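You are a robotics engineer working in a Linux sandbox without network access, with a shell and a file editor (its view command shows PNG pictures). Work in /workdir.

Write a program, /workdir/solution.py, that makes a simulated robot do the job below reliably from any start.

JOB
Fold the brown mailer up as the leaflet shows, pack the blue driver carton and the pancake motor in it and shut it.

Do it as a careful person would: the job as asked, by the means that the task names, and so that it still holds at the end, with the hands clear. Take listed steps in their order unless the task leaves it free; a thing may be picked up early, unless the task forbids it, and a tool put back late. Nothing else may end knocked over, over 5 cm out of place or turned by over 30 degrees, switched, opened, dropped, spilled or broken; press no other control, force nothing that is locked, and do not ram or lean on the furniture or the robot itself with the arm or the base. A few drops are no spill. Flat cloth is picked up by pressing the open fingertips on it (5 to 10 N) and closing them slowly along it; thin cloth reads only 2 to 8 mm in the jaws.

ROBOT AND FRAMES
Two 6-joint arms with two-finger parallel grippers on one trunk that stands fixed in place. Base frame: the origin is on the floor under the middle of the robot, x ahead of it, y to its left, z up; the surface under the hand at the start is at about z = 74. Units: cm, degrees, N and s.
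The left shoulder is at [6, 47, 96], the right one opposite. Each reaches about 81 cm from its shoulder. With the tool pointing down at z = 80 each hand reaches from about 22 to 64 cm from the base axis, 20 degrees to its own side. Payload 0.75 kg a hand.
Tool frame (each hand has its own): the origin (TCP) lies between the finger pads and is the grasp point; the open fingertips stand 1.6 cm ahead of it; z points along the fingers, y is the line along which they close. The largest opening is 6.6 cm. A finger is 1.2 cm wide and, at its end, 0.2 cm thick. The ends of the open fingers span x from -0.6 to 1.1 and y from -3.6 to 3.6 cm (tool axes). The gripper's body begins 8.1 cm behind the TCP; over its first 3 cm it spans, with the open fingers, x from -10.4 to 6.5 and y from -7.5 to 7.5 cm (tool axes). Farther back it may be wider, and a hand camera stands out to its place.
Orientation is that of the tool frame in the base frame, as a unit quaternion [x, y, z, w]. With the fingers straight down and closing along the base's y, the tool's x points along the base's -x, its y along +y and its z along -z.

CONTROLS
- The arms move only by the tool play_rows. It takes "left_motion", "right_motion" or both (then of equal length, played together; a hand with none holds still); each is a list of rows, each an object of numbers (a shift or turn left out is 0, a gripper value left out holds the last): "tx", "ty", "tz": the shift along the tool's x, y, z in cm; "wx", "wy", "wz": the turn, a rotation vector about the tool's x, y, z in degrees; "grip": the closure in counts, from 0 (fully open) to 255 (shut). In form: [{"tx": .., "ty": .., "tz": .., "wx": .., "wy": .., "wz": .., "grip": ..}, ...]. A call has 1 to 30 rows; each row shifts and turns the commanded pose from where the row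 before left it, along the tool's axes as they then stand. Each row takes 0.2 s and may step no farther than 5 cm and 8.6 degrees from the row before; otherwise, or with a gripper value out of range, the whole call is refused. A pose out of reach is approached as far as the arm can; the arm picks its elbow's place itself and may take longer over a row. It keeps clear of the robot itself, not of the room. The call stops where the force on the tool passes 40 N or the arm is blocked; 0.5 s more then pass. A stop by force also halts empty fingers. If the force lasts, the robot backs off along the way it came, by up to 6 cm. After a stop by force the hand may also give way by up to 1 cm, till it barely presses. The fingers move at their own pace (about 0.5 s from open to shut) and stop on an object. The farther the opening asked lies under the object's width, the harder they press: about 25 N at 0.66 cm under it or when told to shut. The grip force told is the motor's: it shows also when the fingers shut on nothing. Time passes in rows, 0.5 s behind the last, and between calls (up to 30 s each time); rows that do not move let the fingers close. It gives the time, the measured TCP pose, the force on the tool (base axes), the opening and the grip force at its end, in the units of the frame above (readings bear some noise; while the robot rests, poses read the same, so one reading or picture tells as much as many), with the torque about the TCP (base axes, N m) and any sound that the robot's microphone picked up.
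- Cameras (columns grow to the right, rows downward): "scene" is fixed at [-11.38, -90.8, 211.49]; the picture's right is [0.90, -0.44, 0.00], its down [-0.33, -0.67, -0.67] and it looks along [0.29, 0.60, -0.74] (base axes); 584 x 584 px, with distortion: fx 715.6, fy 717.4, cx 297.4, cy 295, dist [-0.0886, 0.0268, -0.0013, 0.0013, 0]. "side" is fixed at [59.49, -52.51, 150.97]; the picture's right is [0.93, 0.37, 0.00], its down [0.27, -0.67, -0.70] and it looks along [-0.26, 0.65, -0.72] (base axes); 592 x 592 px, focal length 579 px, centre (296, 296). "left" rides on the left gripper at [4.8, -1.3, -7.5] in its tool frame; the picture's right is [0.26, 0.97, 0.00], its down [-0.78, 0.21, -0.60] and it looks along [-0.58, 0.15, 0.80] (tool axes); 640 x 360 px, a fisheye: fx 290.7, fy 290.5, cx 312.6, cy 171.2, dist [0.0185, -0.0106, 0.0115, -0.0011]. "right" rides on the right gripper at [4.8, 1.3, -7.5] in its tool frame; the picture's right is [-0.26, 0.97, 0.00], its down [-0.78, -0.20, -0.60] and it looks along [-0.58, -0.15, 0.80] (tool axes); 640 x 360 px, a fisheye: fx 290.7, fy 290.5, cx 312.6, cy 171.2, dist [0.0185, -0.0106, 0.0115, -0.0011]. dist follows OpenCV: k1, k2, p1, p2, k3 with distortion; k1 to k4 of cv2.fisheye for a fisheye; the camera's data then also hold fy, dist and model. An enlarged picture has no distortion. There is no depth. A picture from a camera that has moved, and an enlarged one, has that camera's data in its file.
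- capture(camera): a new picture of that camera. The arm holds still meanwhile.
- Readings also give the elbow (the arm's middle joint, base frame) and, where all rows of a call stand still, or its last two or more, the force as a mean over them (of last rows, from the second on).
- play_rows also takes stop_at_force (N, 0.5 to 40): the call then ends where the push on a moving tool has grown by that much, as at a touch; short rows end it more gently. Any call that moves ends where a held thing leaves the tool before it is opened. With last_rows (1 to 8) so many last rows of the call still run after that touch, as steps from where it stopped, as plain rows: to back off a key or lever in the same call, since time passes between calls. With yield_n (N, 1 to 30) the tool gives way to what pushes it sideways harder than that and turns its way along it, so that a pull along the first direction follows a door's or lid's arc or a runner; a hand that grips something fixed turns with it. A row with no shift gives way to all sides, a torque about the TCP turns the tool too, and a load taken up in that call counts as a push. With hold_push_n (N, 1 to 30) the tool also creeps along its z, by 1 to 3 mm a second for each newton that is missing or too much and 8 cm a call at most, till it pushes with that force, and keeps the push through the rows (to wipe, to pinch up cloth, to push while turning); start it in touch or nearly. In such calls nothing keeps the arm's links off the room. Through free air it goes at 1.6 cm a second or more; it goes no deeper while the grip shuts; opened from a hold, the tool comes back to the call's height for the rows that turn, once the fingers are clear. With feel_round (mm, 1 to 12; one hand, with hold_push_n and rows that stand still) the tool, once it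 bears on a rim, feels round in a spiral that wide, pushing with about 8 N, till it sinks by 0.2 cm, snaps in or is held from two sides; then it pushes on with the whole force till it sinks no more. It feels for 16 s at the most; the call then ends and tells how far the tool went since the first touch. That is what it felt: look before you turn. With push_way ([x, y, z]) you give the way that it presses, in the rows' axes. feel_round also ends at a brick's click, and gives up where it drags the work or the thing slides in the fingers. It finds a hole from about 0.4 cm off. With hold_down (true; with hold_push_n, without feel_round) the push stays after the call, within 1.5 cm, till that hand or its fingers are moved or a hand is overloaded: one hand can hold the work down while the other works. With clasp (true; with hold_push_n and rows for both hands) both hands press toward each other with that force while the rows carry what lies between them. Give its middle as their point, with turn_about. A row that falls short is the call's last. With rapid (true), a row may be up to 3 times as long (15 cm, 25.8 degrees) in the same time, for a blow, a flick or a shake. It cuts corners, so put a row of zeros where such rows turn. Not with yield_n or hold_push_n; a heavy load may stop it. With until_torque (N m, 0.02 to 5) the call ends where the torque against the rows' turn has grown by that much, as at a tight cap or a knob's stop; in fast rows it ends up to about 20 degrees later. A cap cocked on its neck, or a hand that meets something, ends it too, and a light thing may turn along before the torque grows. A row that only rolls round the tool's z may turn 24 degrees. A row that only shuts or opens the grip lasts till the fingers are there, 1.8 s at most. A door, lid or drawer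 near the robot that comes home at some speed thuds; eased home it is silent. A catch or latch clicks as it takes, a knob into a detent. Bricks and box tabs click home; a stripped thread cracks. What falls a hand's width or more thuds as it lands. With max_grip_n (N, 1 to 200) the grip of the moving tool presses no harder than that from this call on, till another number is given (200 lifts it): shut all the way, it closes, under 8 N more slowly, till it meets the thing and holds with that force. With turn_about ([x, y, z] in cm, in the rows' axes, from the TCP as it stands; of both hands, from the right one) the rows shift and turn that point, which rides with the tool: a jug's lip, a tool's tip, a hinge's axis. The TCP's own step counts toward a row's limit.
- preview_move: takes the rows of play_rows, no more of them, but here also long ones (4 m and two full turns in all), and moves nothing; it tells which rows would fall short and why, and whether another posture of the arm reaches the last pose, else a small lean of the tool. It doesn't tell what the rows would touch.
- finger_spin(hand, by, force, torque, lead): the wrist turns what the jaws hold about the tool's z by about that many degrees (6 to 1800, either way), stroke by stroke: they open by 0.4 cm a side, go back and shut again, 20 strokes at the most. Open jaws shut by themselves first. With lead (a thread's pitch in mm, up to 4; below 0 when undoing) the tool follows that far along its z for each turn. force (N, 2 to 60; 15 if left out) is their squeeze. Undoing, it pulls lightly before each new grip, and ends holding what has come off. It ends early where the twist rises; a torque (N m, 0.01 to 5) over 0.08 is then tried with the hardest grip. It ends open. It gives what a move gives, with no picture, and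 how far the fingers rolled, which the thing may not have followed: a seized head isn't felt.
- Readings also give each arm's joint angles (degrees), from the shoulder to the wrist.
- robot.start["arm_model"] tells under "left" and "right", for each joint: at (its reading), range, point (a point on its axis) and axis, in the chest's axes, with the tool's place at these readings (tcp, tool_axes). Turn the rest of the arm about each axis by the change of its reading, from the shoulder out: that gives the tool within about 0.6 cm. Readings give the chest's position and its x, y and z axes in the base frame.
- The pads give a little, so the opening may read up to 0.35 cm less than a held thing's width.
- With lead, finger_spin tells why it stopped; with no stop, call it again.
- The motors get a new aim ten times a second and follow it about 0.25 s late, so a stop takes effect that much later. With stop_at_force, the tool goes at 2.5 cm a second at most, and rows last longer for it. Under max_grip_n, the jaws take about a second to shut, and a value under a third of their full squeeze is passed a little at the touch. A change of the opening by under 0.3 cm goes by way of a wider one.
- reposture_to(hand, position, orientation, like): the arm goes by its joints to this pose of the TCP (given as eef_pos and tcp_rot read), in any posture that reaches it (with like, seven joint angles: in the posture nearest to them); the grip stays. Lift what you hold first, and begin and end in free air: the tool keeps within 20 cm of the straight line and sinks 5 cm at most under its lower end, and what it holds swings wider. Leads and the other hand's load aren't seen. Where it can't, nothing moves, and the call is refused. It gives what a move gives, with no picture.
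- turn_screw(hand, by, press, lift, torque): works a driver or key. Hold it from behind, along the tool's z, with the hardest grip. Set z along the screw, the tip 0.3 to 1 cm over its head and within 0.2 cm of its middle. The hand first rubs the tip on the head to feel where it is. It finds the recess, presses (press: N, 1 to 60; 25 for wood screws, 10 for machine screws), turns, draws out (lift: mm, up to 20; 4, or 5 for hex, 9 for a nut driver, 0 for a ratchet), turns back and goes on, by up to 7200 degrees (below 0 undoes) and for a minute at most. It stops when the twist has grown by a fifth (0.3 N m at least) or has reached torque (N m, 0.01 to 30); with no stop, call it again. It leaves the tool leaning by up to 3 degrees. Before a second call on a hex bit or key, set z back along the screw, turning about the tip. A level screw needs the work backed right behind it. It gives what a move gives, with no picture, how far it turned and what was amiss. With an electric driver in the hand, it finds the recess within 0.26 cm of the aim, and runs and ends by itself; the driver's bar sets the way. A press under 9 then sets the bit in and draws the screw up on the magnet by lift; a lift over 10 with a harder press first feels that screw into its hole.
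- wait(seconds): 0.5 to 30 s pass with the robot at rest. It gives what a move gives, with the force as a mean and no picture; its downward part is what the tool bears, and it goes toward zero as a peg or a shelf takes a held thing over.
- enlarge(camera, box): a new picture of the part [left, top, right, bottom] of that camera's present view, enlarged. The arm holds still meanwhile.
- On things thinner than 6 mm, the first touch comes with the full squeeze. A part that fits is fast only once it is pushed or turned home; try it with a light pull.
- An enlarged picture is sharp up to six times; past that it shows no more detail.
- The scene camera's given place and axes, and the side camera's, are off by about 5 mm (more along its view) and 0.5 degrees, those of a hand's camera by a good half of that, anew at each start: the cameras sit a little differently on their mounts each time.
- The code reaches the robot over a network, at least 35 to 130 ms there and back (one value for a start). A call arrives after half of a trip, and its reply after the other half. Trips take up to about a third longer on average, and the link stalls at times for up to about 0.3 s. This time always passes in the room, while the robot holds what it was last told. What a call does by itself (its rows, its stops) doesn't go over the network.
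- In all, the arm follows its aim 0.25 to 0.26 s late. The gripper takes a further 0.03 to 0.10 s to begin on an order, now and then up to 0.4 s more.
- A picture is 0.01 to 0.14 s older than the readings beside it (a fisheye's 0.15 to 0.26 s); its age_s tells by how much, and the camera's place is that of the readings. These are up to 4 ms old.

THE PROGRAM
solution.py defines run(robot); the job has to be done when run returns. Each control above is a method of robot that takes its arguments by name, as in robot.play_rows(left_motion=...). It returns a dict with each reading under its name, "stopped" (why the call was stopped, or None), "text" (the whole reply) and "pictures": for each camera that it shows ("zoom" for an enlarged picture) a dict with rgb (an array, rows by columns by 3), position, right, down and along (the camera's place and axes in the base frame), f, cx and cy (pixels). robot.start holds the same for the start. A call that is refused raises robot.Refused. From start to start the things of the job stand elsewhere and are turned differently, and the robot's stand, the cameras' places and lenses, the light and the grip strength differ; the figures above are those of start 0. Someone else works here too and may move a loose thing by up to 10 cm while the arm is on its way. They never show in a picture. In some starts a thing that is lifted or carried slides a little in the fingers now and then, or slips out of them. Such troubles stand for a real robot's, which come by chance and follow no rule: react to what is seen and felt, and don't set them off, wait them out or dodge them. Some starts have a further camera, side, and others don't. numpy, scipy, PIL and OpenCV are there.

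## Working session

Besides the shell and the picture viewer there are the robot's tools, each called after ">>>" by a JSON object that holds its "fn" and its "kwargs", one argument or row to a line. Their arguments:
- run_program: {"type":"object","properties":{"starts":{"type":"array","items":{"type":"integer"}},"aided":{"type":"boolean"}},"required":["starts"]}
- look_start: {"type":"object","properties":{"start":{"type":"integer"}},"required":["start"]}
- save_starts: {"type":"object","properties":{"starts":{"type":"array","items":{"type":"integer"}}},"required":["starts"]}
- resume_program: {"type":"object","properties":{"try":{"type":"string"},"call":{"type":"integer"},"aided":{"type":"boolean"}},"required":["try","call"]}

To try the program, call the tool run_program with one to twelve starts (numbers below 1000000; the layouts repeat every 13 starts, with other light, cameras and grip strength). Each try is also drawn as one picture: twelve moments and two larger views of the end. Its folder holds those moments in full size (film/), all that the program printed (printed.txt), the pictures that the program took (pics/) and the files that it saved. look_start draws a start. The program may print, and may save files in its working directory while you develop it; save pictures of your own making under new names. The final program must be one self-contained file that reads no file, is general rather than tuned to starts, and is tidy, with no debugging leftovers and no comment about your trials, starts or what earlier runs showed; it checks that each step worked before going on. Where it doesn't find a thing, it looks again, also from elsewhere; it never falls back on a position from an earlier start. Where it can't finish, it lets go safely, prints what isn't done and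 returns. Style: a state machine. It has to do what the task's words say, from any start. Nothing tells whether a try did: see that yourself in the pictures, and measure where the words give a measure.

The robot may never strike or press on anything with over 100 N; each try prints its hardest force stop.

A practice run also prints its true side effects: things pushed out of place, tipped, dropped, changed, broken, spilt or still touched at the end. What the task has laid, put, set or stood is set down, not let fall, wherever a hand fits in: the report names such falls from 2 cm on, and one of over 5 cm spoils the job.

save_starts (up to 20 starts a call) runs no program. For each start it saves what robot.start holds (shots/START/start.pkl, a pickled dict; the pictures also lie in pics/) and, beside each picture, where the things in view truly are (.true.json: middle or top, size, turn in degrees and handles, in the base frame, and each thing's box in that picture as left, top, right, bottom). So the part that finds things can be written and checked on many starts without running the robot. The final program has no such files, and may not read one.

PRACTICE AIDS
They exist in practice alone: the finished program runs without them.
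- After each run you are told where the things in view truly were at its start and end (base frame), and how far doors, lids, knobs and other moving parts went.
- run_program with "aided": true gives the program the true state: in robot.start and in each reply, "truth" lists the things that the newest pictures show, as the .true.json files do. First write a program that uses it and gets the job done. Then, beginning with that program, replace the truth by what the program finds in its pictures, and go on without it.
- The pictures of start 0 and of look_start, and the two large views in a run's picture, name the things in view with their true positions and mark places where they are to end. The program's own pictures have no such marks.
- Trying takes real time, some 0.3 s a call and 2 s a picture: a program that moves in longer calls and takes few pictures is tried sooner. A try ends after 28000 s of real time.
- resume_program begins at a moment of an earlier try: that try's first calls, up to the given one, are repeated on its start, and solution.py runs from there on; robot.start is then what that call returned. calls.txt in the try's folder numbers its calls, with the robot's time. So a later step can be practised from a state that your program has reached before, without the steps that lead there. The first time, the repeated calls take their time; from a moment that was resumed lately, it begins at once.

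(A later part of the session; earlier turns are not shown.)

```bash
cd /workdir && ls -la . src dev && cat src/00_head.py src/10_arm.py
```

```text
.:
total 60
drwxr-xr-x  8 agent agent  4096 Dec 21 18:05 .
drwxr-xr-x 22 root  root   4096 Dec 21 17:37 ..
drwxr-xr-x  2 agent agent  4096 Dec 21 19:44 dev
drwxr-xr-x  2 agent agent  4096 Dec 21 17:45 pics
drwxr-xr-x 32 agent agent  4096 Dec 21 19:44 runs
drwxr-xr-x 15 agent agent  4096 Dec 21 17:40 shots
-rw-r--r--  1 agent agent 25779 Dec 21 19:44 solution.py
drwxr-xr-x  2 agent agent  4096 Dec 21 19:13 src
drwxr-xr-x  3 agent agent  4096 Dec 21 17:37 start0

dev:
total 36648
drwxr-xr-x 2 agent agent     4096 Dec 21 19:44 .
drwxr-xr-x 8 agent agent     4096 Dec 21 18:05 ..
-rw-r--r-- 1 agent agent     4529 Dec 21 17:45 L.py
-rw-r--r-- 1 agent agent      221 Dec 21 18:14 L2.py
-rwxr-xr-x 1 agent agent      145 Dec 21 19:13 b.sh
-rw-r--r-- 1 agent agent 37381259 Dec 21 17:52 cal_all.pkl
-rw-r--r-- 1 agent agent      692 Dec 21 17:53 calfix.py
-rw-r--r-- 1 agent agent     1347 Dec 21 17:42 cam.py
-rw-r--r-- 1 agent agent     3027 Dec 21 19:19 dbg.py
-rw-r--r-- 1 agent agent      792 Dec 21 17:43 e1.py
-rw-r--r-- 1 agent agent     1282 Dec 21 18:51 e10.py
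-rw-r--r-- 1 agent agent      813 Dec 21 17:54 e2.py
-rw-r--r-- 1 agent agent     1539 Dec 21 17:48 e3.py
-rw-r--r-- 1 agent agent     1259 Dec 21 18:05 e4.py
-rw-r--r-- 1 agent agent      939 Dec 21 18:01 e5.py
-rw-r--r-- 1 agent agent      985 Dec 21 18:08 e6.py
-rw-r--r-- 1 agent agent     1672 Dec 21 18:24 e7.py
-rw-r--r-- 1 agent agent      679 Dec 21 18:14 e8.py
-rw-r--r-- 1 agent agent     1552 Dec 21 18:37 e9.py
-rw-r--r-- 1 agent agent     1455 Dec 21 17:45 kin.py
-rw-r--r-- 1 agent agent     3074 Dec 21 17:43 lib0.py
-rw-r--r-- 1 agent agent     6306 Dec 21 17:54 lib1.py
-rw-r--r-- 1 agent agent      690 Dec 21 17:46 m.py
-rw-r--r-- 1 agent agent     4687 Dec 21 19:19 mock.py
-rw-r--r-- 1 agent agent     3630 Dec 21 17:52 model.py
-rwxr-xr-x 1 agent agent      143 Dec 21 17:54 o.sh
-rw-r--r-- 1 agent agent      635 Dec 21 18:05 proj.py
-rw-r--r-- 1 agent agent       93 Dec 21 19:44 r.py
-rw-r--r-- 1 agent agent     3215 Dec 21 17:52 t1.py
-rw-r--r-- 1 agent agent     1741 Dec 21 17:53 t2.py
-rw-r--r-- 1 agent agent     1437 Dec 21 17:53 t3.py
-rw-r--r-- 1 agent agent     1229 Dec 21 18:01 t4.py
-rw-r--r-- 1 agent agent     1282 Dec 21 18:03 t5.py

src:
total 36
drwxr-xr-x 2 agent agent  4096 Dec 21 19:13 .
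drwxr-xr-x 8 agent agent  4096 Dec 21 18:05 ..
-rw-r--r-- 1 agent agent  1085 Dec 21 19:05 00_head.py
-rw-r--r-- 1 agent agent 10705 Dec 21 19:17 10_arm.py
-rw-r--r-- 1 agent agent  3017 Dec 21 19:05 20_mailer.py
-rw-r--r-- 1 agent agent  6525 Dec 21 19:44 40_job.py
from collections import namedtuple

import cv2
import numpy as np
from scipy.spatial.transform import Rotation

TABLE = 74.0
HANDS = ("left", "right")
SIGN = {"left": 1, "right": -1}
OPEN, SHUT = 0, 255


class Trouble(Exception):
    """A step did not work out."""


# ---------------------------------------------------------------- geometry

def vec(*a):
    return np.array(a, float)


def unit(v):
    v = np.asarray(v, float)
    return v / np.linalg.norm(v)


def turn(v):
    """Rotation matrix of a rotation vector in degrees."""
    return cv2.Rodrigues(np.radians(np.asarray(v, float)))[0]


def turn_of(R):
    return np.degrees(Rotation.from_matrix(R).as_rotvec())


def rx(a):
    return turn((a, 0, 0))


def ry(a):
    return turn((0, a, 0))


def rz(a):
    return turn((0, 0, a))


def cos(a):
    return np.cos(np.radians(a))


def sin(a):
    return np.sin(np.radians(a))


def wrap(a):
    return (a + 180) % 360 - 180


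def skew(v):
    return np.array([[0, -v[2], v[1]], [v[2], 0, -v[0]], [-v[1], v[0], 0]])


DOWN = np.diag([-1.0, 1.0, -1.0])
UP = vec(0, 0, 1)


# ---------------------------------------------------------------- the arms

UPPER_ARM, FOREARM, HAND, KINK = 30.594, 30.0, 20.0, 11.31
FINGER_END = 1.6
SOFTNESS = vec(0.7, 0.2, 0.22, 1.2, 0.5, 3.0)  # degrees for each N m
LIMITS = np.array([[-175, -104, 2, -175, -105, -175], [175, 70, 178, 175, 126, 175]], float)


def shoulder(hand):
    return vec(6, 47 * SIGN[hand], 96)


def links(hand, q):
    """TCP pose, joint axes and points on these axes for joint angles q."""
    m = -SIGN[hand]
    waist = rz(m * q[0])
    fore = waist @ ry(q[1] + q[2])
    rolled = fore @ rz(m * q[3])
    R = rolled @ ry(q[4]) @ rz(m * q[5])
    top = shoulder(hand)
    elbow = top + UPPER_ARM * waist @ vec(sin(q[1] + KINK), 0, cos(q[1] + KINK))
    wrist = elbow + FOREARM * fore[:, 2]
    axes = np.array([m * UP, waist[:, 1], waist[:, 1], m * fore[:, 2], rolled[:, 1], m * R[:, 2]])
    return wrist + HAND * R[:, 2], R, axes, np.array([top, top, elbow, wrist, wrist, wrist])


def forward(hand, q):
    return links(hand, q)[:2]


def inverse(hand, p, R, near=None):
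    m = -SIGN[hand]
    w = p - HAND * R[:, 2] - shoulder(hand)
    heading = np.degrees(np.arctan2(w[1], w[0]))
    bend = np.arccos(np.clip((w @ w - UPPER_ARM ** 2 - FOREARM ** 2) / (2 * UPPER_ARM * FOREARM), -1, 1))
    lean = np.arctan2(np.hypot(w[0], w[1]), w[2]) - np.arctan2(FOREARM * np.sin(bend), UPPER_ARM + FOREARM * np.cos(bend))
    lean, bend = np.degrees(lean) - KINK, np.degrees(bend) + KINK
    M = (rz(heading) @ ry(lean + bend)).T @ R
    a, b, c = np.degrees([np.arctan2(M[1, 2], M[0, 2]), np.arccos(np.clip(M[2, 2], -1, 1)), np.arctan2(M[2, 1], -M[2, 0])])
    if near is None:
        return vec(m * heading, lean, bend, m * a, b, m * c)
    both = [vec(m * heading, lean, bend, m * (a + k), s * b, m * (c + k)) for k, s in ((0, 1), (180, -1))]
    for q in both:
        q[[3, 5]] = near[[3, 5]] + wrap(q[[3, 5]] - near[[3, 5]])
    return min(both, key=lambda q: np.abs(q - near).sum())


def jacobian(hand, q):
    """TCP shift (cm) and turn (degrees) per degree of each joint."""
    p, _, axes, points = links(hand, q)
    return np.vstack([np.radians(np.cross(axes, p - points)).T, axes.T])


def weight(hand, q):
    """Rough torque of gravity on each joint, in N m."""
    _, R, axes, pts = links(hand, q)
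    masses = ((0.8, 0.25 * pts[0] + 0.75 * pts[2], 2), (0.9, (pts[2] + pts[3]) / 2, 3), (1.0, pts[3] + 8 * R[:, 2], 5))
    torque = np.zeros(6)
    for kg, at, n in masses:
        torque[:n] -= 0.0981 * kg * np.cross(axes[:n], at - pts[:n])[:, 2]
    return torque


def true_pose(hand, q, cal):
    """Where the tool really is for joint readings q. cal: joint offsets, camera mount, flex, base."""
    p, R = forward(hand, q + joint_error(hand, q, cal))
    Q = turn(cal[18:21])
    return shoulder(hand) + Q @ (p - shoulder(hand)) + cal[15:18], Q @ R


def joint_error(hand, q, cal):
    return cal[:6] + weight(hand, q) * vec(0, cal[12], cal[13], cal[14], cal[14], 0)


Way = namedtuple("Way", "p R grip push", defaults=(None, np.zeros(3)))


class Arm:
    """One arm: its calibration, and a learnt model of how its soft joints trail their command."""

    def __init__(self, hand, reading):
        self.hand = hand
        self.cal = np.zeros(21)
        self.read(reading)
        self.lag = vec(0.1, 0.17, 0.23, 0.21, 0.27, 0.1, 0.08, 0.055, 0.14, 0.065, 0.45)
        self.cov = np.diag(np.r_[np.zeros(6), np.full(6, 0.06), 0.015, 0.02, 0.02, 0.03, 0.2] ** 2)
        self.way = np.zeros(6)
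        self.run = np.zeros(6)
        self.restart(forward(hand, self.q - self.trail(self.q) @ self.lag), 0.5)

    def read(self, reading):
        self.tcp = vec(*reading[self.hand + "_eef_pos"]), Rotation.from_quat(reading[self.hand + "_tcp_rot"]).as_matrix()
        self.q = inverse(self.hand, *self.tcp, vec(*reading[self.hand + "_joint angles"])[[0, 1, 3, 4, 5, 6]])
        self.gap = reading[self.hand + "_finger_gap"]
        self.force = vec(*reading[self.hand + "_wrist_force"])

    @property
    def pose(self):
        return true_pose(self.hand, self.q, self.cal)

    @property
    def goal(self):
        return Way(*true_pose(self.hand, self.q_goal, self.cal), None, self.push)

    def restart(self, command, doubt):
        """Take up a commanded pose that is known only to within doubt."""
        self.command, self.q_goal, self.push = command, self.q, np.zeros(3)
        self.cov[:6] = 0
        self.cov[:, :6] = 0
        self.cov[:6, :6] = np.eye(6) * doubt ** 2
        self.run[:] = 0

    def joints(self, p, R, near=None):
        """The joint readings at which the tool really has this pose."""
        Q, top = turn(self.cal[18:21]), shoulder(self.hand)
        q = inverse(self.hand, top + Q.T @ (p - self.cal[15:18] - top), Q.T @ R, near)
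        return q - joint_error(self.hand, q, self.cal)

    def trail(self, q):
        """Joint lag as a linear function of self.lag: friction, its growth with load, and sag."""
        g = weight(self.hand, q)
        M = np.zeros((6, 11))
        M[:, :6] = -np.diag(self.way)
        M[1, 6], M[2, 7] = -self.way[1] * abs(g[1]), -self.way[2] * abs(g[2])
        M[1, 8], M[2, 9], M[3, 10], M[4, 10] = g[1:5]
        return M

    def row(self, q, push):
        """The row that brings the joints to q in spite of their lag, pushing with this force at the fingertips."""
        step = q - self.q_goal
        self.way = np.clip(self.way + step / 0.08, -1, 1)
        self.run = np.where(step * self.run < 0, 0, self.run) + step
        self.q_goal, self.push = q, push
        p, R, axes, points = links(self.hand, q)
        wind_up = SOFTNESS * (np.cross(axes, p + FINGER_END * R[:, 2] - points) @ push) / 100
        (p0, R0), (p1, R1) = self.command, forward(self.hand, q - self.trail(q) @ self.lag + wind_up)
        shift, spin = R0.T @ (p1 - p0), turn_of(R0.T @ R1)
        shift, spin = shift / max(1, np.linalg.norm(shift) / 4.95), spin / max(1, np.linalg.norm(spin) / 8.5)
        self.command = p0 + R0 @ shift, R0 @ turn(spin)
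        carry = np.eye(17)
        carry[:3, 3:6] = -np.radians(skew(R0 @ shift))
        self.cov = carry @ self.cov @ carry.T
        return dict(zip(("tx", "ty", "tz", "wx", "wy", "wz"), map(float, np.r_[shift, spin])))

    def learn(self):
        """Kalman update of the commanded pose and the lag from a reading taken in free air."""
        q = inverse(self.hand, *self.command, self.q)
        M, J = self.trail(q), jacobian(self.hand, self.q)
        p, R = forward(self.hand, q + M @ self.lag)
        miss = np.r_[self.tcp[0] - p, turn_of(self.tcp[1] @ R.T)]
        if np.linalg.norm(miss[:3]) > 1:
            self.cov[:6, :6] += np.eye(6)
        H = np.hstack([np.eye(6), J @ M])
        spread = np.where(np.abs(self.run) > 0.3, 0.14, 0.4)
        noise = J @ np.diag(spread ** 2) @ J.T + np.diag(vec(0.02, 0.02, 0.02, 0.08, 0.08, 0.08) ** 2)
        self.cov[:6, :6] += np.eye(6) * 0.02 ** 2
        K = self.cov @ H.T @ np.linalg.inv(H @ self.cov @ H.T + noise)
        x = K @ miss
        self.cov = (np.eye(17) - K @ H) @ self.cov
        self.command = self.command[0] + x[:3], turn(x[3:6]) @ self.command[1]
        self.lag = self.lag + x[6:]

    def leg(self, q, push, end, swing):
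        """The joints along the way from q to end, as a function of the share gone, and that way's size."""
        p, R = true_pose(self.hand, q, self.cal)
        shift, spin = end.p - p, turn_of(R.T @ end.R)
        if swing:
            step = self.joints(end.p, end.R) - q
            rates = np.array([jacobian(self.hand, q + s * step) @ step for s in (0, 0.5, 1)])
            size = np.linalg.norm(rates[:, :3], axis=1).max(), max(np.linalg.norm(rates[:, 3:], axis=1).max(), np.abs(step).max() / 1.5)
            return lambda s, near: (q + s * step, push + s * (end.push - push)), size
        size = max(np.linalg.norm(shift), np.linalg.norm(end.push - push) / 10), np.linalg.norm(spin)
        return lambda s, near: (self.joints(p + s * shift, R @ turn(s * spin), near), push + s * (end.push - push)), size


class Rig:
    """Both arms, moved through waypoints given as true poses."""

    def __init__(self, robot):
        self.robot = robot
        self.arms = {hand: Arm(hand, robot.start) for hand in HANDS}
        self.heard = ""

    def call(self, name, **arguments):
        reply = getattr(self.robot, name)(**arguments)
        if "left_eef_pos" in reply:
            for arm in self.arms.values():
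                arm.read(reply)
        self.heard += " ".join(line for line in reply["text"].split("\n") if "click" in line)
        return reply

    def move(self, paths, speed=3.0, free=False, swing=False, rest=0, **options):
        """Play waypoint lists, in step for both hands.

        speed is in cm a row. free: it ends in the air, so the lag can be learnt. swing: go by the joints, not straight.
        """
        paths = {hand: path if isinstance(path, list) else [path] for hand, path in paths.items()}
        tracks = {hand: [(self.arms[hand].q_goal, self.arms[hand].push, None)] for hand in paths}
        count = max(map(len, paths.values()))
        for i in range(count):
            ends = {hand: path[min(i, len(path) - 1)] for hand, path in paths.items()}
            legs = {hand: self.arms[hand].leg(*tracks[hand][-1][:2], end, swing) for hand, end in ends.items()}
            length = max(max(cm / speed, degrees / min(7, 2 + 3 * speed)) for _, (cm, degrees) in legs.values())
            shares = list(np.linspace(0, 1, max(1, int(np.ceil(length))) + 1)[1:])
            if free and i == count - 1 and speed > 1 and length > 0.5:
                shares[-1:] = [1 - k / len(shares) for k in (0.35, 0.12, 0)]
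            for hand, (along, _) in legs.items():
                for s in shares:
                    tracks[hand].append(along(s, tracks[hand][-1][0]) + (ends[hand].grip,))
        tracks = {hand: track[1:] + track[-1:] * rest for hand, track in tracks.items()}
        for first in range(0, len(next(iter(tracks.values()))), 30):
            motion = {hand + "_motion": [dict(self.arms[hand].row(q, push), **({} if grip is None else {"grip": int(grip)}))
                                         for q, push, grip in track[first:first + 30]] for hand, track in tracks.items()}
            reply = self.call("play_rows", **motion, **options)
            if reply["stopped"]:
                for arm in self.arms.values():
                    arm.restart(arm.tcp, 1.0)
                return reply["stopped"]
        for hand in paths:
            if "hold_push_n" in options:
                self.arms[hand].cov[:3, :3] += np.eye(3)
            if free:
                self.arms[hand].learn()
        return None
```

```bash
cd /workdir && cat src/20_mailer.py src/40_job.py dev/dbg.py dev/r.py dev/b.sh dev/o.sh
```

```text
# ---------------------------------------------------------------- the mailer
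# Its own axes: u runs from the front wall to the lid, v to the left, z up from the table.

CARD = 0.3
Panel = namedtuple("Panel", "parent pivot axis outline")


def cut_blank():
    panels = {}

    def add(name, parent, pivot, axis, outline):
        panels[name] = Panel(parent, vec(*pivot, 0), vec(*axis, 0), np.array(outline, float))

    def both_halves(half):
        return half + [(u, -v) for u, v in half[::-1] if v]

    add("floor", None, (0, 0), (0, 0), both_halves([(-5.9, 9.83), (5.9, 9.83)]))
    add("front", "floor", (-5.9, 0), (0, 1), both_halves([(-5.9, 9.48), (-12.19, 9.48), (-12.19, 1.05), (-11.45, 0.74), (-11.14, 0)]))
    add("back", "floor", (5.9, 0), (0, -1), both_halves([(5.9, 9.48), (12.23, 9.48)]))
    add("lid", "back", (12.23, 0), (0, -1), both_halves([(12.23, 8.72), (23.65, 8.72)]))
    add("tuck", "lid", (23.65, 0), (0, -1), both_halves([(23.65, 8.27), (27.4, 8.27), (28.4, 8.0), (29.1, 7.3), (29.38, 6.3)]))
    ear = [(6.23, 9.48), (12.03, 9.48), (11.82, 12.55), (10.4, 15.08), (6.65, 15.08), (6.23, 14.62)]
    inner = [(5.68, 16.82), (5.35, 23.0), (4.28, 23.0), (4.1, 23.33), (2.2, 23.33), (2.03, 23.0)]
    wing = [(12.48, 8.72), (23.07, 8.72), (21.15, 14.15), (17.35, 14.15), (15.4, 12.9), (13.8, 11.5), (12.8, 10.05)]
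    for side, m in SIGN.items():
        for name, parent, v, outline in (
                ("front ear", "front", 9.48, [(-u, v) for u, v in ear]),
                ("back ear", "back", 9.48, ear),
                ("outer", "floor", 9.83, [(-6.05, 9.83), (6.05, 9.83), (6.05, 16.14), (-6.05, 16.14)]),
                ("top", side + " outer", 16.14, [(-5.68, 16.14), (5.68, 16.14), (5.68, 16.82), (-5.68, 16.82)]),
                ("inner", side + " top", 16.82, inner + [(-u, v) for u, v in inner[::-1]]),
                ("wing", "lid", 8.72, wing)):
            add(side + " " + name, parent, (0, m * v), (m, 0), [(u, m * w) for u, w in outline])
    return panels


PANELS = cut_blank()
HINGES = list(PANELS)[1:]


class Mailer:
    """The mailer's place on the table and the angles of its creases (0 is flat)."""

    def __init__(self, x, y, yaw, angles=None):
        self.place = vec(x, y, yaw)
        self.angles = {**dict.fromkeys(HINGES, 0.0), **(angles or {})}

    def copy(self, **angles):
        return Mailer(*self.place, {**self.angles, **angles})

    @property
    def axes(self):
        return rz(self.place[2])

    def point(self, u, v, z):
        return vec(*self.place[:2], TABLE) + self.axes @ vec(u, v, z)

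    def frames(self):
        """For each panel the turn and shift that take it from the flat blank to where it is."""
        frames = {"floor": (self.axes, self.point(0, 0, CARD / 2))}
        for name in HINGES:
            panel = PANELS[name]
            R, t = frames[panel.parent]
            Q = turn(panel.axis * self.angles[name])
            frames[name] = R @ Q, t + R @ (panel.pivot - Q @ panel.pivot)
        return frames


# ---------------------------------------------------------------- the job
# Poses are written for the left hand in the mailer's axes and mirrored for the right one.

WIDE = 6.6
TIP = vec(0.4, 0, FINGER_END)
WORK_PLACE = vec(34, 8, 20)


def tilt(out=0, back=0, spin=0):
    """Fingers down, the hand spun about them and then leaning to its own side and toward the robot."""
    return turn((-out, -back, 0)) @ rz(spin) @ DOWN


def pad(gap):
    """The end of one finger's pad; the sign of gap picks the finger."""
    return TIP + vec(0, gap / 2, 0)


def closure(gap):
    return 255 * (1 - gap / WIDE)


def other(hand):
    return HANDS[hand == "left"]


class Job(Eyes):
    def way(self, hand, point, attitude, tip=TIP, grip=None, push=(0, 0, 0), off=0):
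        """The pose that puts the tool's point tip there, or off cm short of it."""
        M = np.diag([1, SIGN[hand], 1])
        R = self.box.axes @ M @ attitude @ M
        return Way(self.box.point(*M @ point) - R @ M @ tip - off * R[:, 2], R, grip, self.box.axes @ M @ push)

    def where(self, hand, tip=TIP):
        """Where the tool's point tip is, in the terms of way."""
        M = np.diag([1, SIGN[hand], 1])
        p, R = self.arms[hand].pose
        return M @ self.box.axes.T @ (p + R @ M @ tip - self.box.point(0, 0, 0))

    def go(self, hand, path, speed=3.0, **options):
        return self.move({hand: path}, speed, **options)

    def park(self, hand, grip=None):
        return self.way(hand, (-2, 27, 14), tilt(), grip=grip)

    def press(self, hand, point, attitude, force, tip=TIP):
        """Set the tip down from just above the point and bear on it. Gives the height at which it stands."""
        self.go(hand, self.way(hand, point + 0.7 * UP, attitude, tip), 2, free=True)
        self.go(hand, [self.way(hand, point, attitude, tip), self.way(hand, point, attitude, tip, push=-force * UP)], 0.4, rest=1)
        self.show(f'pressed {self.where(hand, tip)}', (hand,))
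        return self.where(hand, tip)[2]

    def lift(self, hands, by=3.0):
        goals = {hand: self.arms[hand].goal for hand in hands}
        self.move({hand: [Way(goal.p + 0.3 * UP, goal.R), Way(goal.p + by * UP, goal.R)] for hand, goal in goals.items()}, 1.5, free=True)

    def drag(self, place):
        spot, attitude = vec(0, 13, CARD), tilt(10)
        def both(up=0, grip=None):
            return {hand: self.way(hand, spot + up * UP, attitude, grip=grip) for hand in HANDS}
        self.move(both(5, SHUT), 4, free=True, swing=True)
        self.move(both(0.7), 2, free=True)
        self.move(both(), 0.4, rest=4, hold_push_n=6)
        start, steps = self.box.place, []
        for share in (0.25, 0.5, 0.75, 1):
            self.box.place = start + share * (place - start)
            steps.append(both())
        self.move({hand: [step[hand] for step in steps] for hand in HANDS}, 0.3, rest=2, hold_push_n=6)
        self.lift(HANDS, 6)
        self.look('dragged')

    def hold(self, hand, spot, attitude, force=15):
        self.go(hand, self.way(hand, vec(*spot, 8), attitude, grip=SHUT), 4, free=True, swing=True)
        self.press(hand, vec(*spot, CARD), attitude, force)

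    def flick(self, hand, edge, inward, crease, angle, force, out=5):
        """Lift a panel off the table by its edge: one finger is shut against the edge and then raised."""
        pivot, axis = crease.pivot, crease.axis
        spin = np.degrees(np.arctan2(inward[1], inward[0])) - 90
        attitude = turn(6 * np.cross(inward, UP)) @ tilt(out, 0, spin) if spin > -135 else turn(6 * np.cross(inward, UP)) @ tilt(out, 0, spin + 180)
        finger = pad(-WIDE if spin > -135 else WIDE)
        start = edge - 0.65 * inward
        self.go(hand, self.way(hand, start + 4 * UP, attitude, finger, OPEN), 4, free=True, swing=True)
        start[2] = edge[2] = self.press(hand, start, attitude, 2, finger)
        push = force * inward
        for up in (0, 0.06, 0.12, 0.18):
            self.go(hand, self.way(hand, start + up * UP, attitude, finger, SHUT, 0.4 * push), rest=4, max_grip_n=force)
            gap = self.arms[hand].gap
            at = self.where(hand, pad(np.sign(finger[1]) * gap))
            self.show(f'hooked {gap} {at}', HANDS)
            if MOCK or (at - edge) @ inward > -0.25:
                break
        self.go(hand, self.way(hand, start - 0.1 * UP, attitude, finger, push=0.9 * push - 5 * UP), rest=1)
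        gap = self.arms[hand].gap
        self.show(f'seated {gap} {self.where(hand, pad(np.sign(finger[1]) * gap))}', HANDS)
        path = []
        for a in np.linspace(0, angle, 7)[1:]:
            Q = turn(axis * a)
            path.append(self.way(hand, pivot + Q @ (edge - pivot) + start - edge, turn(axis * a * 0.3) @ attitude, finger, push=Q @ (1.2 * push + min(3, a / 6) * UP)))
        for k in (0, 2, 4):
            self.go(hand, path[k:k + 2], 0.35)
            gap = self.arms[hand].gap
            self.peek(f'raised {gap} {self.where(hand, pad(np.sign(finger[1]) * gap))}', edge * (1, SIGN[hand], 1), 9, hs=HANDS)
        goal = self.arms[hand].goal
        self.go(hand, [Way(goal.p, goal.R, OPEN), Way(goal.p + 2 * UP, goal.R)], 1, free=True, max_grip_n=200)
        self.look('flicked')

    def front_wall(self):
        hand, finger = "right", pad(-WIDE)
        def arc(angle, r=5.0, push=0, v=7.5):
            return self.way(hand, (-5.9 - r * cos(angle), v, r * sin(angle)), tilt(np.interp(angle, (70, 150), (8, 28)), np.interp(angle, (0, 50, 150), (8, 20, 0)), -90), finger,
                            push=push * vec(sin(angle), 0, cos(angle)))
        self.hold("left", (0, -3), tilt(40, -16), 18)
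        self.flick(hand, vec(-12.19, 7.5, 0), vec(1, 0, 0), PANELS["front"], 36, 9, 0)
        self.go(hand, [arc(25, 8), arc(2.5, 7.2)], 2, free=True)
        P=(-8,-7,2)
        self.go(hand, [arc(2.5, 5.7), arc(21, 5.5, 3), arc(44, 5.3, 4)], 0.6)
        self.peek('44', P, 10, hs=HANDS)
        self.go(hand, [arc(60, 5, 4), arc(75, 5, 4)], 1)
        self.peek('75', P, 10, hs=HANDS)
        self.go(hand, [arc(55), arc(35, 5.2), arc(25, 6.5)], 1.5, free=True)
        self.lift(["left"], 1)
        self.look('half')
        self.press("left", vec(3.5, 2, CARD), tilt(36, -12), 15)
        self.go(hand, [arc(a, 5, 4, 6) for a in np.linspace(40, 150, 10)], 1, rest=12)
        self.peek('over', P, 10, hs=HANDS)
        self.go(hand, [arc(a, v=6) for a in np.linspace(150, 70, 9)[1:]] + [arc(75, 11)], 1.5, free=True)
        self.box.angles["front"] = 88
        self.look('front done')


import pickle, time, builtins
np.set_printoptions(precision=2,suppress=True,linewidth=200)
_out=open('out.txt','w')
def print(*a):
    _out.write(' '.join(map(str,a))+'\n'); _out.flush()
LONG={'front wall':'front','back wall':'back','lid':'lid','tuck flap':'tuck'}
for s_ in HANDS:
    for a_,b_ in (('front ear','front ear'),('back ear','back ear'),('outer wall','outer'),('wall top','top'),('inner wall','inner'),('lid wing','wing')): LONG[s_+' '+a_]=s_+' '+b_
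SHORT={n:(n[0].upper()+''.join(w[0] for w in n.split()[1:]) if n not in('lid','tuck') else n) for n in HINGES}
class DRig(Rig):
    def __init__(s,robot):
        Rig.__init__(s,robot); s.T={}; s.n=0; s.A={}
        s.cams={c:{k:v for k,v in p.items() if k!='rgb'} for c,p in robot.start.get('pictures',{}).items()}
        s.note(robot.start)
    def note(s,r):
        s.fresh={t['name'].replace('brown mailer ',''):t for t in r.get('truth',[])}; s.T.update(s.fresh); s.t=r.get('time_s',getattr(s,'t',0))
        s.A.update({LONG[n]:t['now'] for n,t in s.fresh.items() if 'now' in t})
    def call(s,name,**k):
        r=Rig.call(s,name,**k); s.n+=1; s.note(r)
        if r['stopped']: print('STOP',s.n,r['stopped'][:110])
        for l in r['text'].split('\n'):
            if 'sound' in l or 'click' in l or 'thud' in l or 'short' in l or 'heard' in l: print('   NOTE',s.n,l[:200])
        return r
    def angles(s):
        m=s.T.get('brown mailer')
        if not m: return ''
        return f"box {m['centre']} {m['yaw']+90} t{m['tilt']} "+' '.join(f"{SHORT[LONG[n]]}={t['now']:.0f}" for n,t in sorted(s.fresh.items()) if 'now' in t and abs(t['now'])>=1.5)
    def show(s,tag,hs=HANDS,ang=False):
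        print(f'[{s.n} {s.t:.0f}s] {tag}',*[f'| {h[0]} e={s.arms[h].pose[0]-s.arms[h].goal[0]} F={s.arms[h].force.round().astype(int)}' for h in hs],'| '+s.angles() if ang else '')
    def zoom(s,P,half,cam='scene'):
        c=s.cams[cam]; u,v=project(c,P); k=half*c['f']/np.linalg.norm(P-c['position'])
        return s.call('enlarge',camera=cam,box=[int(max(0,u-k)),int(max(0,v-k)),int(min(583,u+k)),int(min(583,v+k))])
    def true_box(s):
        m=s.T['brown mailer']; return Mailer(*m['centre'][:2],m['yaw']+90,s.A)
MOCK=False
class Eyes(DRig):
    START=7
    def __init__(s,robot):
        DRig.__init__(s,robot); robot.job=s; s.moving=set(); s.box=Mailer(*WORK_PLACE)
        if not MOCK:
            for h in HANDS: s.arms[h].cal=np.array(CALFIX[(s.START,h)])
            if 'brown mailer' in s.T: s.box=s.true_box()
    def look(s,tag='',P=(0,0,3),half=22,cam='scene',hs=(),keep=False):
        if MOCK: return
        if cam in HANDS or cam not in s.cams:
            r=s.call('capture',camera=cam)
            if cam not in HANDS: s.cams[cam]={k:v for k,v in r['pictures'][cam].items() if k!='rgb'}
        else: s.zoom(s.box.point(*P),half,cam)
        s.show(tag,hs,True)
        if not keep and 'brown mailer' in s.T:
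            b=s.true_box(); s.box=Mailer(*b.place,{**s.box.angles,**s.A})
    def peek(s,*a,**k): s.look(*a,keep=True,**k)

def run(robot):
    j=Job(robot); j.look('start')
    j.moving={'front'}
    j.front_wall()
#!/bin/bash
cd /workdir; cat src/00_head.py src/10_arm.py src/20_mailer.py dev/proj.py dev/calfix.py dev/dbg.py src/40_job.py "$@" > solution.py
#!/bin/bash
cd /workdir; d=$(ls -d runs/* | tail -1); cat $d/out.txt; tail -5 $d/printed.txt; python3 dev/m.py - "${1:--}" ${2:-400}; date +%T
```

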